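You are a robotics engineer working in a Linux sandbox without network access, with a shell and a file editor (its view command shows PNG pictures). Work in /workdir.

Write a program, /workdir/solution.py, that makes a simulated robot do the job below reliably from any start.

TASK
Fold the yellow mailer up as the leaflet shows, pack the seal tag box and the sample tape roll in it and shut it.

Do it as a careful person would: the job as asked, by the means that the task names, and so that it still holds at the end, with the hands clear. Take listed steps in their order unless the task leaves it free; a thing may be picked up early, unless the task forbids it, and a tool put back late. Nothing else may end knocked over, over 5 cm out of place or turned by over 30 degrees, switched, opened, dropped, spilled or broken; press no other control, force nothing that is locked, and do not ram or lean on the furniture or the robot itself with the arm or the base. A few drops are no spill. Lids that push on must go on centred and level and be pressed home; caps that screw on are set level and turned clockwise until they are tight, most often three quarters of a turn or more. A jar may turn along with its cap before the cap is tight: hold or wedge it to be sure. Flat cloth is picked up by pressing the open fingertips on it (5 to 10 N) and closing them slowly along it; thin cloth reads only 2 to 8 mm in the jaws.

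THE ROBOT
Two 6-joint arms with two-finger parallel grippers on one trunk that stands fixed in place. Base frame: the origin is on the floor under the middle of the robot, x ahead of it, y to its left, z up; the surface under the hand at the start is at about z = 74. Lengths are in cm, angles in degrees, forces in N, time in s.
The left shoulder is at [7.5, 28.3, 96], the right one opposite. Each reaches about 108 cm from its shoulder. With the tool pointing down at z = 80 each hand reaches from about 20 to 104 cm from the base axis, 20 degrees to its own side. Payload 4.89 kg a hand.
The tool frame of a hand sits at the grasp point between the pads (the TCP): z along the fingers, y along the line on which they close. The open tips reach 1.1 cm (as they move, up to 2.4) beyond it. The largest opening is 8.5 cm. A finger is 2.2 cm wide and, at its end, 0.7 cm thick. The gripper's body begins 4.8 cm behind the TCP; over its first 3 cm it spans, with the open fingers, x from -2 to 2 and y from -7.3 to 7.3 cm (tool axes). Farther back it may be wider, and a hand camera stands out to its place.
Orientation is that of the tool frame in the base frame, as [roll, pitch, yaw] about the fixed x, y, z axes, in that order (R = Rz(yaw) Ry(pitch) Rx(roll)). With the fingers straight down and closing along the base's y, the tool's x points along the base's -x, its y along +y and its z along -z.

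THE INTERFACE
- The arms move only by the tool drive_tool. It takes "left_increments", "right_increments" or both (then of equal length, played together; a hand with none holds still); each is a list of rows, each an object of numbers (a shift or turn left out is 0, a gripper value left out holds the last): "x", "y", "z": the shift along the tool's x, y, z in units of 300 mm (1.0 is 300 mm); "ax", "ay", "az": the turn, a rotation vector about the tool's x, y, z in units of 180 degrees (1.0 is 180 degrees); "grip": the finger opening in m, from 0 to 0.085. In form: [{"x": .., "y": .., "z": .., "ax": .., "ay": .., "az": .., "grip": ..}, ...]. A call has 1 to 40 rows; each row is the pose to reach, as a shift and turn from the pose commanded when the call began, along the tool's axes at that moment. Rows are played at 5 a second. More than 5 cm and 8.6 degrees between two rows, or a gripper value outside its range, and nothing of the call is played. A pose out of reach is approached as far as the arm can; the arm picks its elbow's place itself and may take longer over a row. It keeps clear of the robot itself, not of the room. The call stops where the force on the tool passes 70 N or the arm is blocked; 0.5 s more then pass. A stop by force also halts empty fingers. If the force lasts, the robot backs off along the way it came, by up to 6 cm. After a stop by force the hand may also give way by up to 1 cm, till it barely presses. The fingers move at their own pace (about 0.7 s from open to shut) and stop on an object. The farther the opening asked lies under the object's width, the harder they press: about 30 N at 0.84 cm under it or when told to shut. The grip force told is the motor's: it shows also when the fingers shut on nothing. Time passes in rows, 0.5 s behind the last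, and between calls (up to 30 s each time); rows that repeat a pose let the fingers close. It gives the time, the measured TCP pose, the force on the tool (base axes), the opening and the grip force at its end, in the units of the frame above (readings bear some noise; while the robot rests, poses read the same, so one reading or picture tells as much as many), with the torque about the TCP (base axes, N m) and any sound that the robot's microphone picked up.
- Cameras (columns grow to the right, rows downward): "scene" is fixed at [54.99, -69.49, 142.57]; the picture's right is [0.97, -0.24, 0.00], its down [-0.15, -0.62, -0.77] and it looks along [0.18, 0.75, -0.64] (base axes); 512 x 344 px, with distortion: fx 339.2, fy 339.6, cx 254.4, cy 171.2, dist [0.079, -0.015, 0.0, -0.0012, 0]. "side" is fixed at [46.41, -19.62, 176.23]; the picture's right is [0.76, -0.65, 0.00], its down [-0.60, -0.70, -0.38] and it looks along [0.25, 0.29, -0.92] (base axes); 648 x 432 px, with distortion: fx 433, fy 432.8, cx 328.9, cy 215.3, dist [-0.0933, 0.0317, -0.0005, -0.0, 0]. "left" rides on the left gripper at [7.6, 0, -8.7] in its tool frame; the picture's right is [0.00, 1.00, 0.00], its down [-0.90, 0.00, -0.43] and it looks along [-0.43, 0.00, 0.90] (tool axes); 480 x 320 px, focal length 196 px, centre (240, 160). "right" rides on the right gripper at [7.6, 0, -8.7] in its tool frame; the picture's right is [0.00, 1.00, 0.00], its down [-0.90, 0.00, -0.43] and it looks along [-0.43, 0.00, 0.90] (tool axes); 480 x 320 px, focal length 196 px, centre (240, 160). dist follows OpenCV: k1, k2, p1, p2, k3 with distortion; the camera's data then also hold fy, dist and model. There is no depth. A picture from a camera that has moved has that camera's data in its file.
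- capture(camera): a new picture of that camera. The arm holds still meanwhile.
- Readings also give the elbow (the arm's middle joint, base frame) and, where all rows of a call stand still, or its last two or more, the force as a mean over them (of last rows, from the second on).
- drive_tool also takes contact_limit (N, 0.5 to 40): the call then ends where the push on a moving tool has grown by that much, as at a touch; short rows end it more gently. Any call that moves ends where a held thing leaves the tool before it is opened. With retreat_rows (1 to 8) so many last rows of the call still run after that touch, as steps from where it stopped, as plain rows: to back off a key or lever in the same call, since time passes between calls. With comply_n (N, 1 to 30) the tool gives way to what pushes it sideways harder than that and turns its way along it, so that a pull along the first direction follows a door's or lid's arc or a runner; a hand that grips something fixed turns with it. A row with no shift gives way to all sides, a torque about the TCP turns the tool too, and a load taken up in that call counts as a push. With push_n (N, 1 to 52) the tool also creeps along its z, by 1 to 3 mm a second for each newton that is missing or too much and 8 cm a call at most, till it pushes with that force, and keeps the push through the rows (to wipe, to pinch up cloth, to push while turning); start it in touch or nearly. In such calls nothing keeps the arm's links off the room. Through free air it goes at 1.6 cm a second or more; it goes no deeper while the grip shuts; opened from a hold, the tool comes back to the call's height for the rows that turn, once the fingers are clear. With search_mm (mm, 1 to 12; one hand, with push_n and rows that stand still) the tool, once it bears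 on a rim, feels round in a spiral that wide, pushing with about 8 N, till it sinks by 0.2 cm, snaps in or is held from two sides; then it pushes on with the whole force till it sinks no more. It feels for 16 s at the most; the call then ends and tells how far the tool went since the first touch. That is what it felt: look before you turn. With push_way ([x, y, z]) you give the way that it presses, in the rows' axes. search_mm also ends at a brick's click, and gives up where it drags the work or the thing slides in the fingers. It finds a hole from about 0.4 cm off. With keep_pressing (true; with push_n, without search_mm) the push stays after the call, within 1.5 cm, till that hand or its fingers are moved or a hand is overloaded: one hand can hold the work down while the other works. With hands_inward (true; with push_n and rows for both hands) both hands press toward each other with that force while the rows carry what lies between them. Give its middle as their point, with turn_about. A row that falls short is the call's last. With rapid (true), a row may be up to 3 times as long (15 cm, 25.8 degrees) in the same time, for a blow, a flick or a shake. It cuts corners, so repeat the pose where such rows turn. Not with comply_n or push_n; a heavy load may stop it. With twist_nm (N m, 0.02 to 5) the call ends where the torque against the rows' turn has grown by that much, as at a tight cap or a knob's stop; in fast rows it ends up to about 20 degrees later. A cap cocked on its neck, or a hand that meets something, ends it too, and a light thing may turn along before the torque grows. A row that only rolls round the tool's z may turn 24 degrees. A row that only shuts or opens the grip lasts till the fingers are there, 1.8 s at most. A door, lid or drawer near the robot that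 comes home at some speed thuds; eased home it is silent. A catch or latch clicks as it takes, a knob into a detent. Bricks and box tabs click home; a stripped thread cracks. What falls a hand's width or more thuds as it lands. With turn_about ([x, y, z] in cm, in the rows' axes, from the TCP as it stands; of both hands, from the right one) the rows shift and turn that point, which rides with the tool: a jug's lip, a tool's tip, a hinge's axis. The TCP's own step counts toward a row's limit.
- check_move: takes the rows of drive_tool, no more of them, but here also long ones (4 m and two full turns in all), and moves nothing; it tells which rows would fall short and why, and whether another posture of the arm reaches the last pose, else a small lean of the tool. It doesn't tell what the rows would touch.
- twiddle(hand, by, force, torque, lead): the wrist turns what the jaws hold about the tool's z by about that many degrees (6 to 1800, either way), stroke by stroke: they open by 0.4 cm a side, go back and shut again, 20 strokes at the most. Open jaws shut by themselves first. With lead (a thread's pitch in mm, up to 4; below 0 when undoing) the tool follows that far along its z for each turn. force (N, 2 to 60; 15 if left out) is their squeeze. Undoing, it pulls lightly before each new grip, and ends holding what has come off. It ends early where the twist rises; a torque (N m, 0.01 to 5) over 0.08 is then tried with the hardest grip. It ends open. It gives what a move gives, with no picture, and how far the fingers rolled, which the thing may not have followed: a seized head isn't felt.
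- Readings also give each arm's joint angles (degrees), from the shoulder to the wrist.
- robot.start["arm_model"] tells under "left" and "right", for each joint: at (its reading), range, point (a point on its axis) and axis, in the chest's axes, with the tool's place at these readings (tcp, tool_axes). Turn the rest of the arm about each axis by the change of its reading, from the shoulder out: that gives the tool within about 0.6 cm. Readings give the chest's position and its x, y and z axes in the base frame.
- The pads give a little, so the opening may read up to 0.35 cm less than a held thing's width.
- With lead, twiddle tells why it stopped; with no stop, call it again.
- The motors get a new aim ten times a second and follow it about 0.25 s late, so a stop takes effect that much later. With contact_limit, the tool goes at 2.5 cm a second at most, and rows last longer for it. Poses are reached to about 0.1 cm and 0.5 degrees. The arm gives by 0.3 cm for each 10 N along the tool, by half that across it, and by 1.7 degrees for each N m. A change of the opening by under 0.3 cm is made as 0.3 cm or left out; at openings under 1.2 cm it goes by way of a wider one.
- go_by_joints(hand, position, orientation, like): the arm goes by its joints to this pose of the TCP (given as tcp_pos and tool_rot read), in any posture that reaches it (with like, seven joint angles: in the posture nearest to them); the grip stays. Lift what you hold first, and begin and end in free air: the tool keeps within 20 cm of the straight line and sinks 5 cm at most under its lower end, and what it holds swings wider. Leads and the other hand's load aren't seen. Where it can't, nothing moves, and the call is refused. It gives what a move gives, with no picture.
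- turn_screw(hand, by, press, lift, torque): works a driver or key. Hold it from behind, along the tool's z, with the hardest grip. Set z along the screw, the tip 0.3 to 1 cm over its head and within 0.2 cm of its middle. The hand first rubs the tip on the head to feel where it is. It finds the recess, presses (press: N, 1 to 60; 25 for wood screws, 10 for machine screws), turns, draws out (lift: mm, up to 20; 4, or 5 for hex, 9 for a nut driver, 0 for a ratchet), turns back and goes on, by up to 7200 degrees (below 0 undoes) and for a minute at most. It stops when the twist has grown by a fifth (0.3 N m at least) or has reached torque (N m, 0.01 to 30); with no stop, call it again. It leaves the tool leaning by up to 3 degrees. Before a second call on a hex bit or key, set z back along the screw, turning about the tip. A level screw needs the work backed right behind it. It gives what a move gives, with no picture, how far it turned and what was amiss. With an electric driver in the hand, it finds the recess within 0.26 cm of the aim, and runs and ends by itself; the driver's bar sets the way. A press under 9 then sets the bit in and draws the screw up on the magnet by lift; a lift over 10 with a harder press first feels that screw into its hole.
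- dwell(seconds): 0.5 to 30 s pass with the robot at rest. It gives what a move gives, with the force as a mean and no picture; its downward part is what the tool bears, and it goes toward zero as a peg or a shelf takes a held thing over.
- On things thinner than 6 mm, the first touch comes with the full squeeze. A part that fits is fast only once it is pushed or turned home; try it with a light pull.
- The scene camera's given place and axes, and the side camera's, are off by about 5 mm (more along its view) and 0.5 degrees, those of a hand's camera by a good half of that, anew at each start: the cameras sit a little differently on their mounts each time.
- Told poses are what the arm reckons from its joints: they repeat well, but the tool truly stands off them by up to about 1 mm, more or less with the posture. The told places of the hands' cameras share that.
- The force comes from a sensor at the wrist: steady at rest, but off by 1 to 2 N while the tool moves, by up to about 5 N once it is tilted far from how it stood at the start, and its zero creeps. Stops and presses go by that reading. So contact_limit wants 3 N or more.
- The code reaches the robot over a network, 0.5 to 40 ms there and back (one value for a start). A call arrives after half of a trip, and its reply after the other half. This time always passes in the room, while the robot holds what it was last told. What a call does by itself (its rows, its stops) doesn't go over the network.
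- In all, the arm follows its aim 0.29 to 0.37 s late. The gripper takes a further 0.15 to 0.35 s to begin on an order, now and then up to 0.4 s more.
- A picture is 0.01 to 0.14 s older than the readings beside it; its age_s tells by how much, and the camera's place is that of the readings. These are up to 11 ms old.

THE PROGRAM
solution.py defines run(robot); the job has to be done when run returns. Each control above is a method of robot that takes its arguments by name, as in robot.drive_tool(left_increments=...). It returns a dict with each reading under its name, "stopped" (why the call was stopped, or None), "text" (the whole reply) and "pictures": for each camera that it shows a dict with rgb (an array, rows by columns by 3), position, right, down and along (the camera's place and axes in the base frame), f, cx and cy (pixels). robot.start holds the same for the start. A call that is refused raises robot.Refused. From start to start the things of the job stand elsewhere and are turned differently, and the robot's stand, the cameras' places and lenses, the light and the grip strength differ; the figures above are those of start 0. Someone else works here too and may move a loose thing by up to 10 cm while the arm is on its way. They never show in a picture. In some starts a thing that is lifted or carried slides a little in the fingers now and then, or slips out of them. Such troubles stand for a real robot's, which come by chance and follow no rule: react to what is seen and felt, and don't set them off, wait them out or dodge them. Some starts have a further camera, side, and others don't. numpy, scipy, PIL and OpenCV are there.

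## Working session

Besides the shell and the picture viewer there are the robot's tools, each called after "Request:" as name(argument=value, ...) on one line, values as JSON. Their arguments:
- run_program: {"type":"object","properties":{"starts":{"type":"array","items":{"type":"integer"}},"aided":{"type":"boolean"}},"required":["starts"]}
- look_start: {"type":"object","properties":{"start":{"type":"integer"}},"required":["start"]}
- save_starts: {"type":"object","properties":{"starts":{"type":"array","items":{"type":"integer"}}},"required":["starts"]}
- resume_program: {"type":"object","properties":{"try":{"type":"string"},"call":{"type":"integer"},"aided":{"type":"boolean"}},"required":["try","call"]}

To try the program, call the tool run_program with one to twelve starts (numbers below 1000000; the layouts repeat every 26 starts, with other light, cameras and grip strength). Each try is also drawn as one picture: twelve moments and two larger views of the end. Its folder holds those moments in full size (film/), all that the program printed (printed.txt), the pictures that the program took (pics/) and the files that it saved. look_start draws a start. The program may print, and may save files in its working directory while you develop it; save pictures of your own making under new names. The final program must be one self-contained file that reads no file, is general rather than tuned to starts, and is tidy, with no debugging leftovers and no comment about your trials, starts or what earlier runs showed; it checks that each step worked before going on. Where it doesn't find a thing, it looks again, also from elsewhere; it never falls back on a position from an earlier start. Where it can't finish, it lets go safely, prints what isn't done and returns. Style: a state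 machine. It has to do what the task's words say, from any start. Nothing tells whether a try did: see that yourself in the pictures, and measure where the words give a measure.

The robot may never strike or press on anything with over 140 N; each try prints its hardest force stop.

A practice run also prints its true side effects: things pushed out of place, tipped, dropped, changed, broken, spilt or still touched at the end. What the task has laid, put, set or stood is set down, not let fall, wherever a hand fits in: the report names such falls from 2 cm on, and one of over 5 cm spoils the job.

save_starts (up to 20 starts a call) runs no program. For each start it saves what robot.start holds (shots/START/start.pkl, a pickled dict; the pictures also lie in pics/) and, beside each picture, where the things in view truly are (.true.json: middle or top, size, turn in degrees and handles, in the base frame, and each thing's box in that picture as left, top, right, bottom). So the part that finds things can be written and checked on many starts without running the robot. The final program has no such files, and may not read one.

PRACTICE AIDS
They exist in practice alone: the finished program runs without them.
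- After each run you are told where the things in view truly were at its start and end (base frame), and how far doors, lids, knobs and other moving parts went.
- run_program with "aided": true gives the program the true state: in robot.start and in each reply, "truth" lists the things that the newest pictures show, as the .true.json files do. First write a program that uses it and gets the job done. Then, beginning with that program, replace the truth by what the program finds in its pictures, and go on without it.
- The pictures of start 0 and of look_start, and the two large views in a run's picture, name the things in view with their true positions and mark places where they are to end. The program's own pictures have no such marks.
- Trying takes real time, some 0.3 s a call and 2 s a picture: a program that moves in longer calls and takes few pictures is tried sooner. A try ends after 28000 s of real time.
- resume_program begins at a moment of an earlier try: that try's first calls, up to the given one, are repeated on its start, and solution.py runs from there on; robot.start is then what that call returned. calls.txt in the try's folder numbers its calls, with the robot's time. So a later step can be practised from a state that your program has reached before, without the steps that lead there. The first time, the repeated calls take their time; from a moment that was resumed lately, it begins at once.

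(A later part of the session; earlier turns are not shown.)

```bash
cd /workdir; cat src/a_base.py src/b_model.py
```

```text
import re
from collections import Counter
from itertools import product

import cv2
import numpy as np
from scipy.spatial.transform import Rotation

HANDS = ('left', 'right')
ENDS = (-1, 1)
HAND = dict(zip(ENDS, HANDS))
TABLE_Z = 74.0
CARD = 0.3
UP = np.array([0.0, 0.0, 1.0])


class Trouble(Exception):
    """A step did not work and cannot be put right."""


class Setback(Exception):
    """A step was cut short: the hands back off, and the work goes on from what they then see."""


def vec(*values):
    return np.array(values, float)


def unit(v):
    v = np.asarray(v, float)
    return v / np.linalg.norm(v)


def sin(degrees):
    return np.sin(np.radians(degrees))


def cos(degrees):
    return np.cos(np.radians(degrees))


def wrap(degrees):
    return (degrees + 180) % 360 - 180


def turn(axis, degrees):
    return cv2.Rodrigues(np.radians(degrees) * unit(axis))[0]


def steps(first, last, size):
    return np.linspace(first, last, int(np.ceil(abs(last - first) / size)) + 1)


def attitude(spin=0.0, side=0.0, back=0.0):
    """Tool axes in the mailer's frame: fingers down and camera to the front, spun about the
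    vertical, then leant so that the wrist lies toward +u (side) and toward +v (back)."""
    down = np.array([[0.0, -1.0, 0.0], [-1.0, 0.0, 0.0], [0.0, 0.0, -1.0]])
    return turn((1, 0, 0), -back) @ turn((0, 1, 0), side) @ turn(UP, spin) @ down


def tip_reach(opening):
    """How far the fingertips stand beyond the TCP at this opening."""
    return np.sqrt(32.5 - (opening / 2 - 0.47) ** 2) - 3.27


def tip_extent(axes, direction, opening=0.0):
    """How far the corners of the fingertips stand out from their middle in this direction."""
    along = np.abs(axes.T @ direction)
    return 1.05 * along[0] + (opening / 2 + 0.62) * along[1]


def to_numbers(pose):
    """A pose as place, lean, spin and opening: between two of these the wrist never winds up."""
    position, axes, opening = pose
    hinge = np.cross(-UP, axes[:, 2])
    lean = hinge * np.arctan2(np.linalg.norm(hinge), -axes[2, 2]) / max(np.linalg.norm(hinge), 1e-9)
    upright = Rotation.from_rotvec(-lean).as_matrix() @ axes
    return np.r_[position, np.degrees(lean), np.degrees(np.arctan2(-upright[1, 0], -upright[0, 0])), opening]


def to_pose(numbers):
    lean = Rotation.from_rotvec(np.radians(numbers[3:6])).as_matrix()
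    return numbers[:3], lean @ turn(UP, numbers[6]) @ np.diag([-1.0, 1.0, -1.0]), numbers[7]


class Frame:
    """A place and heading on the table."""

    def __init__(self, x, y, yaw):
        self.x, self.y, self.yaw = float(x), float(y), float(yaw)
        self.origin = vec(x, y, TABLE_Z)
        self.axes = turn(UP, yaw)

    def world(self, point):
        return self.origin + np.asarray(point, float) @ self.axes.T

    def local(self, point):
        return (np.asarray(point, float) - self.origin) @ self.axes

    def tip(self, point, axes, opening=0.0):
        """The hand's pose that puts the middle between its fingertips at this point."""
        axes = self.axes @ axes
        return self.world(point) - axes[:, 2] * tip_reach(opening), axes, opening

    def against(self, point, normal, axes, opening=0.0):
        """The hand's pose whose fingertips just touch the plane through this point."""
        normal = unit(normal)
        return self.tip(np.asarray(point, float) + normal * tip_extent(axes, normal, opening), axes, opening)

    def under(self, edge, normal, axes, overlap):
        """The shut hand's pose that bears a panel's edge, or its face once the fingers point at it."""
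        wrist = -axes[:, 2]
        return self.against(edge - overlap * wrist + max(0, overlap * wrist @ normal) * normal, normal, axes)


class Arms:
    """Drives both hands through absolute poses: (position, axes, opening)."""

    def __init__(self, robot):
        self.robot = robot
        self.reply = robot.start
        self.clicks = 0
        self.aim = {hand: self.measured(hand) + (self.opening(hand),) for hand in HANDS}

    def measured(self, hand):
        axes = Rotation.from_euler('xyz', self.reply[hand + '_tool_rot'], degrees=True).as_matrix()
        return np.array(self.reply[hand + '_tcp_pos'], float), axes

    def opening(self, hand):
        return float(np.clip(self.reply[hand + '_opening'], 0, 8.5))

    def force(self, hand):
        return np.array(self.reply[hand + '_ft_force'], float)

    def shifted(self, hand, shift=(0, 0, 0), opening=None):
        position, axes, width = self.aim[hand]
        return position + shift, axes, width if opening is None else opening

    def rows(self, hand, poses):
        start, start_axes, _ = self.aim[hand]
        rows = []
        for position, axes, opening in poses:
            shift = start_axes.T @ (position - start) / 30
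            spin = Rotation.from_matrix(start_axes.T @ axes).as_rotvec() / np.pi
            values = [*shift, *spin, np.clip(opening, 0, 8.5) / 100]
            rows.append(dict(zip(('x', 'y', 'z', 'ax', 'ay', 'az', 'grip'), map(float, values))))
        return rows

    def plan(self, paths, step, swing):
        """Cuts the hands' paths into rows that are played together."""
        rows = {hand: [] for hand in paths}
        at = {hand: to_numbers(self.aim[hand]) for hand in paths}
        for k in range(max(map(len, paths.values()))):
            goal = {hand: to_numbers(path[min(k, len(path) - 1)]) for hand, path in paths.items()}
            gaps = [goal[hand] - at[hand] for hand in paths]
            count = int(np.ceil(max(max(np.linalg.norm(gap[:3]) / step,
                                        (np.linalg.norm(gap[3:6]) + abs(gap[6])) / swing, 0.5) for gap in gaps)))
            for hand, gap in zip(paths, gaps):
                rows[hand] += [to_pose(at[hand] + gap * t) for t in np.arange(1, count + 1) / count]
            at = goal
        return rows

    def drive(self, plan, **options):
        self.reply = self.robot.drive_tool(
            **{hand + '_increments': self.rows(hand, poses) for hand, poses in plan.items()}, **options)
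        self.clicks += 'click' in self.reply['text']

    def move(self, paths, step=4.0, swing=8.0, hold=0, limit=None, carrying=False):
        """Runs each hand through its pose or list of poses. Tells whether it came to the end, and not to
        a touch (with a limit) or to the loss of its load (when carrying)."""
        paths = {hand: path if isinstance(path, list) else [path] for hand, path in paths.items()}
        plan = {hand: rows + rows[-1:] * hold for hand, rows in self.plan(paths, step, swing).items()}
        while any(plan.values()):
            part = {hand: rows[:40] for hand, rows in plan.items()}
            self.drive(part, **({'contact_limit': limit} if limit else {}))
            stop = self.reply['stopped']
            for hand, rows in part.items():
                self.aim[hand] = rows[-1]
                astray = np.linalg.norm(self.measured(hand)[0] - rows[-1][0])
                if astray > 3:
                    stop = stop or f'the {hand} hand fell short of its pose'
                if self.reply['stopped'] or astray > 0.6 and np.linalg.norm(self.force(hand)) < 7:
                    self.dbg(hand, astray)
                    self.settle(hand)
            if not stop:
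                plan = {hand: rows[40:] for hand, rows in plan.items()}
            elif 'left the tool' in stop and not carrying:
                row = int(re.search(r'\d+', stop).group())
                return self.move({hand: rows[row:] or rows[-1:] for hand, rows in plan.items()}, step, swing, 0, limit)
            elif 'left the tool' in stop or limit and 'changed by' in stop:
                return False
            else:
                raise Setback(stop)
        return True

    def push(self, hand, direction, newtons, path=(), step=0.5, keep=False):
        """Presses this way with this force while the hand follows the path."""
        poses = [self.aim[hand]] * 5 + (self.plan({hand: list(path)}, step, 8)[hand] if path else [])
        way = [float(part) for part in self.aim[hand][1].T @ direction]
        self.drive({hand: poses}, push_n=newtons, push_way=way, keep_pressing=keep)
        self.settle(hand)

    def settle(self, hand):
        """Takes the measured pose for the commanded one, as the robot does where a hand is stopped."""
        self.aim[hand] = self.measured(hand) + self.aim[hand][2:]

    def wait(self, seconds):
        self.reply = self.robot.dwell(seconds=seconds)

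    def picture(self, camera):
        return self.robot.capture(camera=camera)['pictures'][camera]
FRONT, BACK, LID, TUCK = -5.16, 5.16, 11.26, 21.23
EAR, OUTER, TOP, INNER, WING = 8.98, 9.32, 15.43, 16.11, 8.19
HINGE_Z = CARD / 2
SQUARE = -90.0
PIVOT, SWEEP = vec(0, 3.6, 0), 23.7
FAR_LIMIT = 96.0


def mirrored(half):
    return half + [(-u, v) for u, v in reversed(half)]


def blank_panels():
    """Each panel of the flat blank: parent, outward direction, distance of its crease, outline."""
    panels = {
        'base': (None, None, None, mirrored([(OUTER, FRONT), (OUTER, BACK)])),
        'front': ('base', (0, -1), BACK,
                  mirrored([(0.5, -10.4), (1, -11.33), (EAR, -11.33), (EAR, FRONT)])),
        'back': ('base', (0, 1), BACK, mirrored([(EAR, BACK), (EAR, LID)])),
        'lid': ('back', (0, 1), LID, mirrored([(WING, LID), (WING, TUCK)])),
        'tuck': ('lid', (0, 1), TUCK, mirrored([(7.76, TUCK), (7.76, 24.6), (7.1, 26.1), (5.5, 26.75)]))}
    for end, name in HAND.items():
        def placed(points, side=1):
            return [(end * u, side * v) for u, v in points]

        def strip(*half):
            return placed(list(half) + [(u, -v) for u, v in reversed(half)])
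        ear = [(EAR, 5.45), (13.7, 5.45), (13.7, 9.55), (11.2, 11.05), (EAR, 11.15)]
        wing = [(WING, 11.5), (9.3, 11.7), (10.9, 12.7), (12.3, 14.2), (13.4, 15.8), (13.4, 18.6), (WING, 20.7)]
        panels.update({
            name + ' front ear': ('front', (end, 0), EAR, placed(ear, -1)),
            name + ' back ear': ('back', (end, 0), EAR, placed(ear)),
            name + ' wing': ('lid', (end, 0), WING, placed(wing)),
            name + ' outer': ('base', (end, 0), OUTER, strip((OUTER, 5.33), (TOP, 5.33))),
            name + ' top': (name + ' outer', (end, 0), TOP, strip((TOP, 4.98), (INNER, 4.98))),
            name + ' inner': (name + ' top', (end, 0), INNER, strip((INNER, 4.98), (22.08, 4.62)))})
    return panels


PANELS = blank_panels()


def ears_of(end):
    return [f'{HAND[end]} {wall} ear' for wall in ('back', 'front')]


def flap_of(end):
    return [f'{HAND[end]} {part}' for part in ('outer', 'top', 'inner')]


def placement(name, folds):
    """The turn and shift that take a panel from the flat blank to where these folds put it."""
    parent, outward, distance, _ = PANELS[name]
    if parent is None:
        return np.eye(3), np.zeros(3)
    outward = vec(*outward, 0)
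    hinge = outward * distance + HINGE_Z * UP
    bend = turn(np.cross(outward, UP), folds.get(name, 0.0))
    axes, shift = placement(parent, folds)
    return axes @ bend, axes @ (hinge - bend @ hinge) + shift


def on_panel(name, u, v, folds):
    """A point of the blank on a panel's outer face, and that face's normal, in the mailer's frame."""
    axes, shift = placement(name, folds)
    return axes @ vec(u, v, 0) + shift, -axes[:, 2]
```

```bash
cd /workdir; cat src/d_job.py
```

```text
WALL_INSET, FLAP_INSET, PACK_INSET = 6.5, 2.3, 8.0
LOOKOUTS = (68, 0), (62, -16), (62, 16), (76, 0)
SQUEEZE = 0.55
FROM_FRONT = attitude(spin=90, side=25, back=-50)


def attitude_above(axes):
    """These tool axes with the lean taken out."""
    return to_pose(to_numbers((np.zeros(3), axes, 0)) * (1, 1, 1, 0, 0, 0, 1, 1))[1]


def table(x, *rows):
    """Interpolates in rows of (x, values...)."""
    rows = np.array(rows, float)
    return [np.interp(x, rows[:, 0], column) for column in rows.T[1:]]


class Skills:
    """The motions that the job is made of, in the frame of the mailer as it was last seen."""

    def __init__(self, robot):
        self.arms = Arms(robot)
        self.mount = {hand: np.zeros(6) for hand in HANDS}
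        self.box = self.edge = None
        self.folds = {}

    def go(self, hand, path, **options):
        return self.arms.move({hand: path}, **options)

    def ease(self, hand, path, limit=15, hold=0):
        """Goes slowly where there is little room, and gives up at a touch."""
        if not self.go(hand, path, limit=limit, hold=hold):
            raise Setback(f'the {hand} hand met something')

    def pinch(self, hand, pose, least, most):
        """Shuts the fingers on card of about this thickness."""
        self.go(hand, pose, hold=5)
        self.dbg('pinched %.2f' % self.arms.opening(hand), ())
        if not least < self.arms.opening(hand) < most:
            raise Setback(f'the {hand} hand missed its hold')

    def back_off(self):
        """Eases both hands' grips and draws them up from wherever they are."""
        for hand in HANDS:
            self.arms.settle(hand)
            opening = min(self.arms.opening(hand) + 1.2, 8.5) if self.arms.opening(hand) > 0.15 else 0.0
            self.go(hand, self.arms.shifted(hand, opening=opening), hold=3)
        for hand in HANDS:
            position, axes, opening = self.arms.aim[hand]
            if position[2] < TABLE_Z + 24:
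                out = position - 7 * axes[:, 2]
                self.go(hand, [(out, axes, opening), (vec(*out[:2], TABLE_Z + 29), attitude_above(axes), opening)], step=1.5)

    def look(self, poses):
        """Takes these hands to their poses and a picture with each."""
        self.arms.move(poses, hold=2)
        views = [View(hand, self.arms.picture(hand), self.mount[hand], self.arms.aim) for hand in poses]
        self.record(views)
        return views

    def overview(self, x=68.0, y=0.0):
        middle = Frame(x, y, SQUARE)
        return self.look({HAND[end]: middle.tip((16 * end, 0, 36), attitude(back=8)) for end in ENDS})

    def station(self, inset):
        """The mailer's frame with its middle this far in from the table's edge, square to it."""
        return Frame(*self.edge.world((0, inset, 0))[:2], self.edge.yaw)

    def watch_pose(self, end, from_side=False):
        if from_side:
            return self.box.tip((end * 20, 4, 17), attitude(spin=95 * end, side=45 * end))
        return self.box.tip((end * 12.5, 3, 25.5), attitude(spin=-10 * end))

    def step_aside(self, working):
        """Takes the other hand out of the way of this one."""
        end = 1 if working == 'left' else -1
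        self.go(HAND[end], self.box.tip((end * 26, 0, 24), attitude()))

    def press(self, hand, u, v, axes, newtons, opening=0.0):
        """Comes down on the mailer and pins it to the table."""
        poses = [self.box.against((u, v, CARD + rise), UP, axes, opening) for rise in (14, 7.5, 0.3)]
        self.go(hand, poses[:2])
        self.go(hand, poses[2], step=1.0)
        self.arms.push(hand, -UP, newtons, keep=True)

    def let_go(self, hand):
        self.arms.settle(hand)
        self.go(hand, [self.arms.shifted(hand, lift * UP) for lift in (0.7, 1.4, 3.0, 13)], step=3)

    def slide(self, goals, middle, across):
        """Slides the mailer through these frames under two fingertips, set this far to each side of a middle."""
        tracks = {end: [frame.world(middle + end * across) for frame in [self.box] + goals] for end in ENDS}
        for track in tracks.values():
            way = track[-1] - track[-2]
            track.append(track[-1] + 0.6 * way / max(np.linalg.norm(way), 0.3))

        def follow(stages, **options):
            self.arms.move({HAND[end]: [Frame(*track[k][:2], SQUARE).against(
                (0, 0, CARD + rise), UP, attitude(side=12 * end, back=-12)) for k, rise in stages]
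                for end, track in tracks.items()}, **options)
        follow([(0, 12), (0, 3.0)])
        follow([(0, -1.1)], step=0.7, hold=1)
        follow([(k + 1, -1.1) for k in range(len(goals) + 1)], step=1.0, hold=2)
        follow([(-1, -0.3), (-1, 0.6), (-1, 10)])
        self.box = goals[-1]

    def grip_pose(self, item, frame, rise, spare):
        """The hand's pose round a thing in this frame, raised so far and with so much room in the jaws."""
        position, axes, _ = frame.tip((0, 0, 0.6 + rise), attitude(back=-13), item.width)
        return position, axes, min(item.width + spare, 8.5)

    def has_grip(self, item):
        return self.arms.reply[item.hand + '_grip_force'] > 5 and abs(self.arms.opening(item.hand) - item.width) < 0.6

    def pick(self, item):
        """Grips a thing, provided that it still lies where it was seen."""
        frame = item.find(self.look({item.hand: self.grip_pose(item, item.frame, 11, 2.8)}))
        if frame is None or np.linalg.norm(frame.origin - item.frame.origin) > 3:
            return False
        if item.round:
            frame = Frame(frame.x, frame.y, item.frame.yaw)
        else:
            frame = Frame(frame.x, frame.y, item.frame.yaw + wrap(2 * (frame.yaw - item.frame.yaw)) / 2)
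        item.frame = frame
        self.go(item.hand, [self.grip_pose(item, frame, rise, 2.8) for rise in (9, 2.4)], step=2)
        if self.go(item.hand, self.grip_pose(item, frame, 0, 2.8), limit=8):
            self.go(item.hand, self.grip_pose(item, frame, 0, -SQUEEZE), hold=5)
        self.dbg('grip %.2f %.1f' % (self.arms.opening(item.hand), self.arms.reply[item.hand + '_grip_force']), ())
        if not self.has_grip(item):
            self.release(item, 2.8, 12)
        return self.has_grip(item)

    def carry(self, item, stages):
        """Takes the held thing through these (frame, rise). Tells whether it is still held."""
        poses = [self.grip_pose(item, frame, rise, -SQUEEZE) for frame, rise in stages]
        return self.go(item.hand, poses, step=2.5, carrying=True) and self.has_grip(item)

    def set_down(self, item, frame, floor):
        """Lowers the held thing till it bears. Tells whether that was on a floor this high."""
        poses = [self.grip_pose(item, frame, floor + rise, -SQUEEZE) for rise in (2.5, 0.6, -0.15)]
        height = self.arms.aim[item.hand][0][2]
        self.go(item.hand, [pose for pose in poses if pose[0][2] < height], step=0.5, limit=6, carrying=True)
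        self.dbg('set down %.2f' % (self.arms.aim[item.hand][0][2] - poses[-1][0][2]), ())
        return self.arms.aim[item.hand][0][2] < poses[-1][0][2] + 1.4

    def release(self, item, spare, rise):
        self.go(item.hand, self.arms.shifted(item.hand, opening=min(item.width + spare, 8.5)), hold=3)
        self.go(item.hand, self.arms.shifted(item.hand, -rise * self.arms.aim[item.hand][1][:, 2]), step=2.5)

    def stow(self, item, u):
        """Brings the held thing over the end wall and sets it on the mailer's floor, or else back beside it."""
        def at(u, v):
            return Frame(*self.box.world((u, v, 0))[:2], self.box.yaw)
        beside, above = at(19 * np.sign(self.box.local(item.frame.origin)[0]), -1), at(u, -1)
        held = self.carry(item, [(item.frame, 1.0), (beside, 1.0), (beside, 8.2), (above, 8.2)])
        if held and not self.set_down(item, at(u, 0.3), CARD) and self.has_grip(item):
            if self.carry(item, [(above, 8.2), (beside, 8.2), (beside, 3.0)]):
                self.set_down(item, beside, 0.0)
        self.release(item, 0.8, 12)

    def nudge(self, item, goal):
        """Pushes the roll along the mailer's floor toward the right end."""
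        u, v, _ = self.box.local(item.frame.origin)
        axes, first, last = attitude(back=-13), max(u - item.radius - 1.4, -4.6), goal - item.radius - 0.65
        self.go(item.hand, [self.box.tip((first, v - 0.2 * z, z), axes) for z in (16, 7.5)])
        self.ease(item.hand, self.box.tip((first, v, 1.0), axes), limit=6)
        self.go(item.hand, [self.box.tip((last, v, 1.0), axes), self.box.tip((last - 0.6, v, 1.2), axes)], step=0.8)
        self.go(item.hand, self.box.tip((last - 0.6, v - 3, 15), axes))

    def reach_under_front(self):
        box = self.box
        self.go('right', [box.tip((17, -9, 14), attitude(spin=60, side=15, back=-15)),
                          box.tip((16.5, -11, 3), attitude(spin=90, side=25, back=-40))])
        self.ease('right', box.tip((16, -11, -2.4), FROM_FRONT))
        self.go('right', box.tip((4, -10.4, -2.4), FROM_FRONT), step=1.5)

    def leave_by_right(self):
        self.go('right', [self.box.tip((17.5, -10.5, 3), attitude(spin=90, side=25, back=-42)),
                          self.box.tip((20, -8, 15), attitude(spin=45, side=15, back=-10))])

    def crease_back_wall(self):
        """Pins the back wall and lifts all that lies in front of it, so that the lid will stand off the table."""
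        def lift(angle):
            along, normal = vec(0, -cos(angle), sin(angle)), vec(0, -sin(angle), -cos(angle))
            return self.box.against(vec(4, BACK, 0) + 15 * along, normal, FROM_FRONT)
        self.press('left', -3, 9.2, attitude(spin=-90, side=-12, back=8), 20)
        self.reach_under_front()
        self.go('right', [lift(a) for a in steps(0, 62, 5)], step=1.5, hold=3)
        self.dbg('lifted')
        self.go('right', [lift(a) for a in steps(62, 12, 8)], step=2.5)
        self.leave_by_right()
        self.let_go('left')
        self.folds['back'] = 25

    def push_lid(self, angle, out=0.0):
        """The right hand's pose that bears the lid with the back wall at this angle."""
        u, v, side, back = table(angle, (45, 7.8, 23.2, 52, 0), (75, 7.8, 23.6, 42, 12), (95, 5, 24, 20, 12),
                                 (110, 3, 22.5, 8, 12), (134, 2, 15.5, 0, 18), (140, 2, 10, 0, 20))
        edge, normal = on_panel('back', u + out, v, {'back': angle})
        self.show({'back': angle}, 'tuck' if v > 21 else 'lid back')
        return self.box.under(edge, normal, attitude(side=side, back=back), table(angle, (75, 2.4), (110, 0))[0])

    def push_front(self, angle):
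        self.show({'front': angle}, 'front')
        return self.box.against(*on_panel('front', 4.0, -9.9, {'front': angle}), FROM_FRONT)

    def hold_base(self):
        self.press('left', -5.2, 0.3, attitude(side=-4, back=-15), 35)

    def reach_under_lid(self):
        """Brings the right fingertip in under the lid from the side. Gives the angle at which it is there."""
        angle = np.clip(self.folds['back'] - 11, 13, 75)
        self.go('right', [self.box.tip((24, 4, 22), attitude(side=30)), self.push_lid(angle + 6, 9)])
        self.go('right', [self.push_lid(angle, 4), self.push_lid(angle)], step=1.5)
        return angle

    def lift_lid(self):
        self.go('right', [self.push_lid(a) for a in steps(self.reach_under_lid(), 92, 5)], step=1.8, hold=2)
        self.dbg('lid up')
        self.go('right', [self.push_lid(a) for a in steps(92, 38, 7)] + [self.push_lid(38, 8)], step=2.5)
        self.go('right', self.box.tip((24, 4, 22), attitude(side=30)))
        self.folds['back'] = 39

    def lift_front(self):
        self.reach_under_front()
        self.go('right', [self.push_front(a) for a in steps(-10, 104, 10)], step=0.9, hold=2)
        self.dbg('front up')
        self.go('right', [self.push_front(a) for a in steps(104, 20, 15)])
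        self.leave_by_right()
        self.folds['front'] = 49

    def overfold_back_wall(self):
        """Bends the back wall so far forward that it springs back to upright."""
        self.press('left', -19, 0, attitude(spin=-90, side=-15), 30, opening=6.0)
        angles = np.r_[steps(self.reach_under_lid(), 134, 5), steps(136, 140, 2), steps(144, 168, 3)]
        self.go('right', [self.push_lid(a) for a in angles], step=1.8)
        self.arms.wait(5)
        self.dbg('back over')
        self.go('right', [self.push_lid(a) for a in angles[::-1] if a > 78] + [self.push_lid(78, 10)], step=2)
        self.go('right', self.box.tip((18, 6, 27), attitude(side=10)))
        self.folds['back'] = 94
        self.let_go('left')

    def holding_front(self, end, angle, opening, out=0.0):
        """The pose of this end's hand astride the front wall, with the wall at this angle."""
        axes, shift = placement('front', {'front': angle})
        self.show({'front': angle}, 'front')
        return self.box.tip(axes @ vec(5 * end, FRONT - 2.4 - out, HINGE_Z) + shift,
                            attitude(spin=90 * end, side=18 * end, back=angle - 90), opening)

    def take_front(self, end):
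        """Takes the front wall near this end and holds it upright."""
        hand, rest = HAND[end], self.folds['front']
        self.go(hand, [self.holding_front(end, angle, 2.6, out) for angle, out in ((80, 11), (rest, 5.2))], step=3)
        self.ease(hand, self.holding_front(end, rest, 2.6, 0.1))
        self.pinch(hand, self.holding_front(end, rest, 0), 0.15, 0.6)
        self.go(hand, [self.holding_front(end, a, 0) for a in steps(rest, 91.5, 6)], swing=6, hold=2)
        self.folds['front'] = 91
        self.dbg('front upright')

    def leave_front(self, end, rest):
        """Eases the front wall back to where it rests and lets go of it."""
        hand = HAND[end]
        self.go(hand, [self.holding_front(end, a, 0) for a in steps(91.5, rest, 7)])
        self.go(hand, self.arms.shifted(hand, opening=2.6), hold=3)
        self.go(hand, [self.holding_front(end, angle, 2.6, out) for angle, out in ((rest, 5.5), (max(rest, 80), 11))], step=3)
        self.folds['front'] = rest

    def drag(self, hand, goal):
        """Takes the mailer, which this hand grips, along the table to the goal."""
        position, axes, opening = self.arms.aim[hand]
        self.go(hand, (goal.world(self.box.local(position)), goal.axes @ self.box.axes.T @ axes, opening),
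                step=0.8, swing=2, hold=2)
        self.box = goal

    def right_back_wall(self, end):
        """Nudges the back wall upright again by the top of the lid."""
        def push(angle):
            return self.box.against(*on_panel('back', 2 * end, 24, {'back': angle}), attitude(side=10 * end, back=14))
        self.go(HAND[end], [self.box.tip((end * 20, 0, 26), attitude(side=10 * end)),
                            self.box.tip((end * 18, 13, 24), attitude(side=10 * end, back=14)), push(68)])
        self.go(HAND[end], [push(a) for a in steps(68, 97, 6)], step=1.8, hold=3)
        self.dbg('back pushed')
        self.go(HAND[end], [push(88), push(78), self.box.tip((end * 18, 10, 26), attitude(side=10 * end, back=14)),
                            self.box.tip((end * 24, -6, 18), attitude())])
        self.dbg('back free')

    def fold_ears(self, end):
        """Overfolds both ears with a fingertip. The back ear is pushed low and a little upward: pushed
        level, it tips its wall forward and digs into the flap."""
        box, hand = self.box, HAND[end]
        for side, wall in ((1, 'back'), (-1, 'front')):
            ear = f'{hand} {wall} ear'

            def push(angle, gap=0.0):
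                point, normal = on_panel(ear, end * (EAR + 3.7), side * 7.4, {'back': 81, 'front': 91, ear: angle})
                lean = table(angle, (-50, 25), (20, 8), (90, 0), (155, -25))[0]
                self.show({ear: angle, 'back': 85}, ear)
                return box.against(point + gap * normal, normal, attitude(side=55 * end, back=side * lean))
            wide = [box.tip((end * 21, 0, 8), attitude(side=45 * end)),
                    box.tip((end * 18, side * 11, 4), attitude(side=55 * end, back=side * 25))]
            self.go(hand, wide + [push(-45, 1.0)])
            self.ease(hand, [push(a) for a in steps(-45, 155, 12)], limit=14, hold=8)
            self.dbg('ear over')
            self.go(hand, [push(a, 0.3) for a in steps(155, 85, 15)] + [box.tip((end * 15, 0, 4), attitude(side=55 * end))], step=2)
            self.folds[ear] = 86
        self.go(hand, box.tip((end * 22, -4, 14), attitude(side=20 * end)))

    def lift_flap(self, end):
        """Lifts the end flap from under the table's edge till it stands against the ears."""
        box, hand = self.box, HAND[end]
        outer = hand + ' outer'
        axes = attitude(spin=90 * end, side=10 * end, back=-47)
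        self.go(hand, [box.tip((end * 20, -6, 12), attitude(spin=70 * end, side=10 * end, back=-20)),
                       box.tip((end * 20, -6.5, 2), attitude(spin=90 * end, side=10 * end, back=-38))], step=2.5)
        self.ease(hand, [box.tip((end * 20, v, z), axes) for v, z in ((-6.3, -1.2), (-5.2, -2.2), (-4, -2.2))], limit=10)

        def raised(angle):
            spin, side, back, u, v = table(angle, (30, 90, 10, -47, 20, -4.8), (55, 74, 32, -38, 20, -4.8),
                                           (72, 40, 28, -25, 20.3, -3.2), (90, 0, 12, -15, 20.6, -1.5))
            self.show({outer: angle}, hand + ' inner')
            return box.under(*on_panel(outer, end * u, v, {outer: angle}), attitude(end * spin, end * side, back), 1.9)
        self.go(hand, [raised(x) for x in steps(0, 90, 5)], step=1.4, swing=7)
        self.dbg('lift')

    def astride(self, end, z, opening, side=0.0):
        """The pose of this end's hand with the end wall between its fingers and their tips this high."""
        self.show(dict.fromkeys(flap_of(end), 90), ' '.join(flap_of(end)))
        v, back = table(z, (2.1, 3.0, -36), (3.6, -0.7, -15), (8, -1.5, -15))
        return self.box.tip((end * EAR, v, z), attitude(side=end * side, back=back), opening)

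    def roll_flap(self, end):
        """Tips the upright flap over the ears and brings it down between the fingers."""
        self.go(HAND[end], [self.astride(end, 9.8, 0, 8), self.astride(end, 8.3, 6, 8)], step=0.3, hold=3)
        self.go(HAND[end], [self.astride(end, 3.6, 6, 6), self.astride(end, 1.9, 6)], step=0.7)
        self.dbg('in')

    def catch_flap(self, end):
        """Takes a flap that has sprung half open between the fingers again."""
        def around(angle, opening, out=0.0):
            axes = attitude(side=end * (105 - angle), back=-15)
            point, normal = on_panel(HAND[end] + ' outer', end * (OUTER + 4.3), -1, {HAND[end] + ' outer': angle})
            self.show({**dict.fromkeys(flap_of(end), 55), HAND[end] + ' outer': angle}, ' '.join(flap_of(end)))
            return self.box.tip(point + 0.2 * normal + end * opening / 2 * axes[:, 1] - out * axes[:, 2], axes, opening)
        rest = np.clip(self.bent(HAND[end] + ' outer') - 6, 38, 70)
        self.go(HAND[end], [self.box.tip((end * 22, -3, 18), attitude(side=end * 30), 7), around(rest, 7, 7)], step=3)
        self.ease(HAND[end], around(rest, 7))
        self.go(HAND[end], [around(a, 7) for a in steps(rest, 88, 6)] + [around(88, 4.2)], step=0.4, swing=4)
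        self.dbg('caught')
        self.go(HAND[end], self.astride(end, 1.9, 4.5), step=0.5, swing=4)
        self.dbg('in')

    def latch_flap(self, end):
        """Squeezes the rolled flap onto the ears and bears down till its tab clicks. Gives the angle
        at which the flap should now stand."""
        hand, clicks = HAND[end], self.arms.clicks
        for squeeze, depth in (0.4, -0.1), (0.0, -0.5), (0.4, -0.8):
            closing = (1.9, 4.5), (1.9, 3.0), (2.0, 1.8), (2.1, squeeze, 2)
            self.go(hand, [self.astride(end, *stage) for stage in closing], step=0.1, hold=5)
            thickness = self.arms.opening(hand)
            self.dbg('pinch %.1f %.1f' % (thickness, self.arms.reply[hand + '_grip_force']))
            if 0.75 < thickness < 1.25:
                self.go(hand, self.astride(end, depth, squeeze, 2), step=0.2, hold=4)
                self.dbg('down %.2f' % self.box.local(self.arms.measured(hand)[0] + 2.4 * self.arms.measured(hand)[1][:, 2])[2])
                self.go(hand, self.astride(end, 1.7, squeeze, 2), step=0.5)
            if thickness < 0.75 or self.arms.clicks > clicks:
                break
        self.go(hand, self.astride(end, 1.9, 2.6), hold=3)
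        self.go(hand, [self.astride(end, z, 2.6) for z in (3.6, 10)], step=2)
        self.dbg('free')
        return 90 if self.arms.clicks > clicks else 50 if thickness > 0.75 else 0

    def holding_end(self, end, rise, opening):
        return self.box.tip((end * EAR, -1.6 - 0.4 * rise, 3.2 + rise), attitude(back=-25), opening)

    def take_end(self, end):
        """Holds the mailer by a finished end wall."""
        self.go(HAND[end], [self.holding_end(end, rise, 3.4) for rise in (12, 4.8)], step=3)
        self.ease(HAND[end], self.holding_end(end, 0, 3.4))
        self.pinch(HAND[end], self.holding_end(end, 0, 0), 0.6, 1.6)

    def leave_end(self, end):
        self.go(HAND[end], self.holding_end(end, 0, 2.6), hold=3)
        self.go(HAND[end], [self.holding_end(end, 5, 2.6), self.box.tip((end * 24, -8, 16), attitude(back=-10))], step=3)

    def fold_wing(self, end):
        box, hand = self.box, HAND[end]
        wing = hand + ' wing'

        def push(angle, gap=0.0):
            lid = table(angle, (0, 0), (25, 8), (90, 0), (160, -6))[0]
            point, normal = on_panel(wing, end * 12.3, 16.6, {'back': 89, 'lid': lid, wing: angle})
            self.show({'lid': lid, wing: angle}, wing)
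            lean = table(angle, (0, 18), (90, -5), (160, -28))[0]
            return box.against(point + gap * normal, normal, attitude(side=55 * end, back=lean))
        self.go(hand, [box.tip((end * 22, 2, 14), attitude(side=45 * end)),
                       box.tip((end * 18, 9, 13), attitude(side=55 * end, back=18)), push(-10, 1.0)])
        self.go(hand, [push(a) for a in steps(-10, 162, 12)], step=1.0, hold=8)
        self.dbg('wing over')
        self.go(hand, [push(a, 0.3) for a in steps(162, 85, 15)] + [box.tip((end * 15, -2, 12), attitude(side=55 * end))], step=2)
        self.folds[wing] = 88
        self.go(hand, box.tip((end * 22, -6, 16), attitude(side=15 * end)))

    def crease_tuck(self):
        box = self.box

        def grip(tuck, opening, out=0.0):
            lid = -15 * min(1, tuck / 100)
            axes, shift = placement('tuck', {'back': 89, 'lid': lid, 'tuck': tuck})
            self.show({'lid': lid, 'tuck': tuck}, 'tuck')
            return box.tip(axes @ vec(4, TUCK + 2.0 + out, HINGE_Z) + shift, attitude(spin=90, back=1 - lid - tuck), opening)
        self.go('right', [box.tip((16, -2, 26), attitude(spin=45)), grip(0, 5, 6), grip(0, 5)], step=3)
        self.pinch('right', grip(0, 0), 0.15, 0.6)
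        self.go('right', [grip(a, 0) for a in steps(0, 108, 6)], swing=6, hold=3)
        self.dbg('tuck over')
        self.go('right', [grip(a, 0) for a in steps(108, 58, 7)])
        self.go('right', grip(58, 3), hold=3)
        self.go('right', grip(58, 3, 6), step=2)
        self.folds['tuck'] = 56

    def astride_lid(self, lid, tuck, reach, rise=0.0):
        """The right hand's pose with one fingertip on the tuck and the other as high on the lid."""
        folds = {'back': 89, 'lid': lid, 'tuck': tuck}
        front = on_panel('tuck', 0, TUCK + reach, folds)[0]
        hinge, corner = (on_panel('lid', 0, v, folds)[0] for v in (LID, TUCK))
        back = np.interp(front[2], (hinge[2], corner[2]), (hinge[1], corner[1]))
        self.show({'lid': lid, 'tuck': tuck}, 'tuck lid')
        opening = max(back - front[1], 4.2)
        return self.box.tip((0, front[1] + opening / 2, front[2] + rise), attitude(spin=90), opening)

    def shut_lid(self):
        """Squeezes the tuck under the lid and guides it in behind the front wall."""
        def spanning(z):
            return self.box.tip((0, -1.9, z), attitude(spin=90), 8.2)
        ajar = max(self.bent('lid'), 0)
        self.go('right', [self.box.tip((6, -2, 27), attitude(spin=90, back=-20), 4), self.astride_lid(ajar, 56, 3.8, 4)])
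        stages = [(lid + ajar * (1 - lid / 20), tuck, 3.8) for lid, tuck in ((0, 56), (4, 75), (9, 92), (15, 108))]
        stages += [(lid, 112, 3.4) for lid in steps(20, 42, 5)]
        self.go('right', [self.astride_lid(*stage) for stage in stages], step=0.7)
        self.dbg('lid 42')
        stages = (48, 120, 3.0), (55, 122, 3.0), (61, 119, 3.0), (66, 114, 2.9), (70, 110, 2.6)
        self.go('right', [self.astride_lid(*stage, rise=-0.3) for stage in stages], step=0.25, hold=2)
        self.dbg('lid 70')
        self.go('right', spanning(6.8), step=0.3, hold=3)
        self.go('right', spanning(5.6), step=0.15, hold=2)
        self.dbg('down')
        self.go('right', spanning(12), step=0.7)
        self.folds.update({'lid': 90, 'tuck': 90})

    def press_lid(self):
        """Presses the lid flush, unless something bears it up."""
        poses = [self.box.tip((0, -3.4, z), attitude(spin=90)) for z in (13, 9, 6.05)]
        self.go('right', poses[:2], step=2, hold=2)
        self.go('right', poses[2], limit=14)
        self.dbg('pressed')
        self.go('right', poses[0], step=1.5)
        self.folds['lid'] = 90
```

```bash
cd /workdir; cat src/e_states.py src/dev.py
```

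```text
class Job(Skills):
    """The state machine. Each state is a method that does one step and names the next state. Most steps
    lead to 'inspect', which measures what they did and goes on, or back, by that."""

    def __init__(self, robot):
        super().__init__(robot)
        self.roll, self.tag_box = self.items = things_to_pack()
        self.packed = False
        self.doubts = []
        self.end = self.item = None

    @property
    def open_ends(self):
        return [end for end in (1, -1) if self.bent(*flap_of(end)) < 75]

    def survey(self):
        """Finds the flat blank, the things to pack and the table's edge."""
        views = []
        for x, y in LOOKOUTS:
            views += self.overview(x, y)
            self.box, self.folds, match = search_mailer(views, {})
            self.edge = table_edge(views)
            for item in self.items:
                item.frame = item.find(views)
            self.cmp('survey %.2f' % match, items=True)
            if match > 0.85 and self.edge and all(item.frame for item in self.items):
                break
        else:
            raise Trouble("the mailer, a thing to pack or the table's edge cannot be found")
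        if self.in_the_way():
            return 'park'
        return 'turn' if self.off_station(WALL_INSET, 0.6, 2) else 'calibrate'

    def lane(self):
        """The least and the greatest y that the blank will sweep over."""
        ys = np.concatenate(mailer_faces(self.box, {}, 300 * UP))[:, 1]
        return min(ys.min(), -SWEEP - 2), max(ys.max(), SWEEP + 2)

    def in_the_way(self):
        low, high = self.lane()
        return [item for item in self.items if low - item.radius - 1.5 < item.frame.y < high + item.radius + 1.5]

    def off_station(self, inset, reach, degrees):
        goal = self.station(inset)
        u, v, _ = goal.local(self.box.origin)
        return abs(u) > 4 * reach or abs(v) > reach or abs(wrap(self.box.yaw - goal.yaw)) > degrees

    def park(self):
        """Sets aside what the blank would sweep over."""
        low, high = self.lane()
        for item in self.in_the_way():
            y = high + item.radius + 5 if item.hand == 'left' else low - item.radius - 5
            spot = Frame(np.clip(item.frame.x, self.edge.x + 12, 76), y, SQUARE)
            if self.pick(item):
                if self.carry(item, [(item.frame, 1.0), (spot, 1.0)]):
                    self.set_down(item, spot, 0.0)
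                self.release(item, 2.8, 10)
        return 'survey'

    def turn(self):
        """Turns the flat blank a stage toward square, or, once it is nearly so, slides it to the table's edge."""
        goals = [self.station(WALL_INSET)]
        swing = wrap(goals[0].yaw - self.box.yaw)
        if abs(swing) > 12:
            swing = np.clip(1.2 * swing, -70, 70)
            goals = [Frame(*(vec(FAR_LIMIT - SWEEP, 0, 0) - turn(UP, yaw) @ PIVOT)[:2], yaw)
                     for yaw in steps(self.box.yaw, self.box.yaw + swing, 6)]
        self.slide(goals, PIVOT, turn(UP, SQUARE - self.box.yaw - swing / 2) @ vec(12, 0, 0))
        return 'survey'

    def calibrate(self):
        """Learns from the flat blank how the cameras sit on the hands."""
        views = self.overview()
        for spin, u, v, z, side in (90, 13, 4, 20, 0), (-60, 22, 4, 24, 10):
            views += self.look({HAND[end]: self.box.tip((u * end, v, z), attitude(spin * end, side * end)) for end in ENDS})
        box, mount = calibrate(views, self.box)
        for view in views:
            view.mount = mount[view.hand]
        edge = table_edge(views)
        if edge is None or min(fit_mailer([view], box, {}, reaches=())[2] for view in views) < 0.85:
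            return 'survey'
        self.box, self.mount, self.edge = box, mount, edge
        self.cmp('calibrated edge %.2f %.2f' % (self.edge.x, self.edge.yaw))
        return 'survey' if self.off_station(WALL_INSET, 1.0, 3) else 'crease'

    def measure(self, poses=None):
        """Looks at the mailer: where it is and how its creases stand. With both hands free, it also
        searches for a mailer that is not where it was."""
        free = self.loose_creases()
        views = self.look(poses or {HAND[end]: self.watch_pose(end, self.bent('lid') > 75) for end in ENDS})
        box, folds, match = read_mailer(views, self.box, self.folds, free, self.doubts)
        for x, y in () if poses else LOOKOUTS:
            if match < 0.85:
                wide = self.overview(x, y)
                guess = search_mailer(wide, self.folds)[0] or self.box
                fit = read_mailer(wide, guess, self.folds, free, [[name] for name in free] + self.doubts)
                if fit[2] > match:
                    views, (box, folds, match) = wide, fit
        if match < 0.75:
            raise Setback('the mailer cannot be made out')
        self.box, self.folds, doubts, self.doubts = box, folds, self.doubts, []
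        self.cmp('seen %.2f %s' % (match, ' '.join('%s=%d' % (SH(n), folds.get(n, 0)) for n in dict.fromkeys(free + [d[0] for d in doubts]))))
        return views

    def loose_creases(self):
        return ['back', 'front'] if len(self.open_ends) == 2 else ['lid', 'tuck']

    def bent(self, *names):
        return min(self.folds.get(name, 0.0) for name in names)

    def inspect(self):
        """Names the first step of the leaflet that is still to do."""
        views = self.measure()
        if len(self.open_ends) == 2:
            if self.bent('back') < 10:
                return 'survey'
            if self.bent('back', 'front') < 32:
                return 'place' if self.off_station(WALL_INSET, 1.0, 3.5) else 'walls'
            if self.off_station(WALL_INSET, 6, 12):
                return 'place'
            if self.bent('back') < 66:
                return 'overfold'
        for self.end in self.open_ends[::-1]:
            if self.bent(*ears_of(self.end)) < 55:
                return 'ears'
        if self.open_ends:
            self.end = self.open_ends[0]
            return 'roll_end'
        if self.bent('lid') > 84:
            return 'done'
        if self.off_station(PACK_INSET, 1.5, 5):
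            return 'square'
        if not self.packed:
            return self.packing_step(views)
        for self.end in (1, -1):
            if self.bent(HAND[self.end] + ' wing') < 55:
                return 'wing'
        return 'tuck' if self.bent('tuck') < 40 else 'lid'

    def inside(self, place):
        u, v, _ = self.box.local(place)
        return abs(u) < OUTER and abs(v) < BACK

    def packing_step(self, views):
        for self.item in self.items:
            item = self.item
            item.frame = item.find(views)
            if item.frame is None and any(self.inside(place) for _, place in item.sightings(views)):
                continue
            for x, y in LOOKOUTS:
                item.frame = item.frame or item.find(self.overview(x, y))
            if item.frame is None:
                raise Trouble(f'the {item.name} cannot be found')
            self.dbg('%s %.2f %s' % (item.name, item.score, self.box.local(item.frame.origin)[:2]), ())
            if not self.inside(item.frame.origin):
                return 'pack'
            if item is self.roll and self.box.local(item.frame.origin)[0] < 3.8:
                return 'make_room'
        self.packed = True
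        self.end = 1
        return 'wing'

    def place(self):
        """Slides the half-folded mailer back to the table's edge by its end flaps."""
        self.slide([self.station(WALL_INSET)], np.zeros(3), vec(13, 0, 0))
        return 'inspect'

    def crease(self):
        self.doubts = [['back']]
        self.crease_back_wall()
        return 'walls'

    def walls(self):
        """Raises the back wall, and then the front wall, about half way."""
        self.hold_base()
        self.measure({'right': self.watch_pose(1)})
        if self.bent('back') < 16:
            self.let_go('left')
            return 'crease'
        if self.bent('back') < 32:
            self.doubts = [['back']]
            self.lift_lid()
            self.measure({'right': self.watch_pose(1)})
        if self.bent('back') >= 32 > self.bent('front') and not self.off_station(WALL_INSET, 1.3, 4):
            self.doubts = [['front']]
            self.lift_front()
        self.let_go('left')
        return 'inspect'

    def overfold(self):
        self.doubts = [['back']]
        self.overfold_back_wall()
        self.folds.update({ear: -38 for end in ENDS for ear in ears_of(end)[:1]})
        return 'inspect'

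    def ears(self):
        self.doubts = [[ear] for ear in ears_of(self.end)]
        self.hold_for(self.end)
        self.fold_ears(self.end)
        self.measure({HAND[self.end]: self.watch_pose(self.end, from_side=True)})
        self.unhold_for(self.end)
        return 'inspect'

    def hold_for(self, end):
        """Steadies the mailer with the other hand: by its end wall, or by the front wall till there is one."""
        if -end in self.open_ends:
            self.take_front(-end)
        else:
            self.take_end(-end)

    def unhold_for(self, end):
        if -end in self.open_ends:
            self.leave_front(-end, 50 if end in self.open_ends else 90)
        else:
            self.leave_end(-end)

    def roll_end(self):
        end = self.end
        self.doubts = [flap_of(end)]
        self.hold_for(end)
        self.drag(HAND[-end], self.station(FLAP_INSET))
        if -end in self.open_ends:
            self.right_back_wall(end)
        if self.bent(*flap_of(end)) > 30:
            self.catch_flap(end)
        else:
            self.lift_flap(end)
            self.roll_flap(end)
        self.folds.update({'back': 89, **dict.fromkeys(flap_of(end), self.latch_flap(end))})
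        self.measure({HAND[end]: self.watch_pose(end)})
        if end not in self.open_ends:
            self.folds.update({'back': 89, 'front': 90, **dict.fromkeys(ears_of(end) + flap_of(end), 90)})
        elif self.bent(*flap_of(end)) < 8:
            self.folds.update(dict.fromkeys(ears_of(end), 50))
        if not self.open_ends:
            self.drag(HAND[-end], self.station(PACK_INSET))
        self.unhold_for(end)
        return 'inspect'

    def square(self):
        self.step_aside('right')
        self.take_end(1)
        self.drag('right', self.station(PACK_INSET))
        self.leave_end(1)
        return 'inspect'

    def pack(self):
        self.step_aside(self.item.hand)
        if self.pick(self.item):
            self.stow(self.item, 1.6 if self.item is self.roll else -2.0)
        return 'inspect'

    def make_room(self):
        self.step_aside('right')
        self.nudge(self.roll, 4.4)
        return 'inspect'

    def wing(self):
        self.doubts = [[HAND[self.end] + ' wing']]
        self.take_end(-self.end)
        self.fold_wing(self.end)
        self.leave_end(-self.end)
        return 'inspect'

    def tuck(self):
        self.doubts = [['tuck']]
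        self.take_end(-1)
        self.crease_tuck()
        self.leave_end(-1)
        return 'inspect'

    def lid(self):
        self.doubts = [['lid'], ['tuck']]
        self.step_aside('right')
        if self.bent('lid') < 62:
            self.shut_lid()
        self.press_lid()
        return 'inspect'

    def recover(self):
        self.back_off()
        self.doubts = [[name] for name in self.loose_creases()] + self.doubts
        return 'inspect' if self.bent('back') > 10 else 'survey'

    def give_up(self, reason):
        left = 'folding, packing and shutting' if self.open_ends else 'shutting' if self.packed else 'packing and shutting'
        print(f'Not done: {left} the mailer, as {reason}.')
        try:
            self.back_off()
        except (Setback, self.arms.robot.Refused) as halt:
            print(f'The hands stay where they are: {halt}')


VISITS = {'survey': 24, 'turn': 12, 'inspect': 45, 'park': 6, 'pack': 8, 'ears': 5, 'roll_end': 5, 'wing': 5, 'recover': 8}


def run(robot):
    job, visits, state = Job(robot), Counter(), 'survey'
    job = Dev(robot); state = job.first_state()
    while state != 'done':
        visits[state] += 1
        job.enter(state)
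        try:
            if visits[state] > VISITS.get(state, 3):
                raise Trouble(f'the step "{state}" did not work')
            state = getattr(job, state)()
        except (Setback, robot.Refused) as reason:
            print(f'{state}: {reason}')
            state = 'recover'
        except Trouble as reason:
            job.give_up(reason)
            return
    print('The mailer is folded, packed and shut.')
import pickle
np.set_printoptions(suppress=True, precision=2, linewidth=200)
import builtins
def print(*a):
    with open('log.txt','a') as f: builtins.print(*a,file=f)
PIV={'front wall':(0,-5.16),'back wall':(0,5.16),'left outer wall':(-9.32,0),'right outer wall':(9.32,0)}
def SH(n): return ''.join(w[0] for w in n.split()) if ' ' in n else n
def fmt(d): return ' '.join('%s=%s'%kv for kv in sorted(d.items()))
class Dev(Job):
    truth={}; count=0; state=''
    def __init__(s,robot):
        robot=Counting(robot); super().__init__(robot); s.robot=robot; s.pics=[]; s.truth={}; s.aided='truth' in robot.start
        s.cams=[c for c in ('side','scene') if c in robot.start.get('pictures',{})] or ['side','scene']
        def picture(camera):
            r=robot.capture(camera=camera); s.take(r); s.pics.append((camera,r['pictures'][camera],dict(s.arms.aim))); return r['pictures'][camera]
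        s.arms.picture=picture
    def take(s,r):
        t=r.get('truth')
        if t:
            for x in (t['things'] if isinstance(t, dict) else t): s.truth[x['name']] = x
    def note(s, cams):
        if s.aided:
            for c in cams:
                if c in s.cams or c in HANDS: s.take(s.robot.capture(camera=c))
    def record(s,views):
        if s.folds: s.note(('side',) if 'side' in s.cams else ('scene',))
        s.count+=1; f=s.true_pose()
        pickle.dump(dict(state=s.state,pics=s.pics,truth=s.truth,true=f and (f.x,f.y,f.yaw),box=s.box and (s.box.x,s.box.y,s.box.yaw),folds=dict(s.folds),doubts=s.doubts,open_ends=list(s.open_ends),edge=s.edge and (s.edge.x,s.edge.y,s.edge.yaw),call=CALLS[0],mount=s.mount,packed=s.packed,angles=s.angles()),open('look%02d.pkl'%s.count,'wb'))
        s.pics=[]; s.last=s.truth; s.truth={}
    def angles(s): return {SH(n.replace('yellow mailer ', '')): round(t['now']) for n, t in s.truth.items() if 'now' in t and abs(t['now'])>1}
    def true_pose(s):
        m=s.truth.get('yellow mailer'); A=[];B=[]
        for n,uv in PIV.items():
            t=s.truth.get('yellow mailer '+n)
            if t: A.append(uv);B.append(t['pivot'][:2])
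        if m: A.append((0,0)); B.append(m['centre'][:2])
        if len(A)<2: return m and Frame(*m['centre'][:2],m['yaw'])
        A=np.array(A);B=np.array(B);A0=A-A.mean(0);B0=B-B.mean(0)
        yaw=np.degrees(np.arctan2((A0[:,0]*B0[:,1]-A0[:,1]*B0[:,0]).sum(),(A0*B0).sum()))
        return Frame(*(B.mean(0)-turn(UP,yaw)[:2,:2]@A.mean(0)),yaw)
    def off(s):
        f=s.true_pose(); m=s.truth.get('yellow mailer',{})
        return 'd%s %.1f%s'%(s.box.local(f.origin)[:2],wrap(f.yaw-s.box.yaw),' t%s'%m['tilt'] if m.get('tilt') else '') if f and s.box else ''
    def cmp(s,tag,items=False):
        s.truth=s.last; out=''
        if items:
            out='edge '+('%.2f %.1f'%(s.edge.x,s.edge.yaw) if s.edge else 'none')
            for it in s.items:
                t=s.truth.get(it.name); out+=' | %.2f '%it.score
                if it.frame: out+='(%.0f %.0f)'%(it.frame.x,it.frame.y)+(' %s'%(t['centre'][:2]-it.frame.origin[:2]) if t else '')
        print('*%d'%s.count,tag,s.box and '(%.1f %.1f %.1f)'%(s.box.x,s.box.y,s.box.yaw),s.off(),fmt(s.angles()),out); s.truth={}
    def dbg(s, tag, cams=('side',)):
        s.truth={}; s.note(cams if 'side' in s.cams else [c.replace('side','scene') for c in cams]); a=s.arms
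        its=' '.join('%s%s'%(SH(it.name),s.box.local(s.truth[it.name]['centre'])) for it in s.items if it.name in s.truth and tag=='packed')
        print(' ',tag,s.off(),fmt({k:v for k,v in s.angles().items() if abs(v-s.shown.get(k,0))>1}),its,'L',np.round(s.box.axes.T@a.force('left')),'R',np.round(s.box.axes.T@a.force('right')))
        s.shown={**s.shown,**s.angles()}; s.truth={}
    shown={}
    def first_state(s): return 'survey'
    def enter(s,state):
        s.state=state
        if state!='inspect': print('==',state,s.end if state in('ears','roll_end','wing') else '','t=%d'%s.arms.reply['t'],'c=%d'%CALLS[0])
CALLS=[0]
_drive=Arms.drive
def _d(s,plan,**k):
    _drive(s,plan,**k); t=s.reply['text']
    if s.reply['stopped'] and 'limit' not in k or 'passed its limit' in t: print('   STOP',s.reply['stopped'][:100])
    for l in t.split('\n'):
        if l.strip() and not l.startswith(('t:','left_','right_','chest','truth','stopped','played','left joints','right joints','stops so far')): print('   #',l[:160])
Arms.drive=_d
class Counting:
    def __init__(s,r): s.r=r; s.start=r.start; s.Refused=r.Refused
    def __getattr__(s,n):
        def f(**k): CALLS[0]+=1; return getattr(s.r,n)(**k)
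        return f
Job.show=lambda *a: None

Arms.dbg=lambda s,h,a: s.reply['stopped'] or print('   # resync',h,'%.1f'%a)
```

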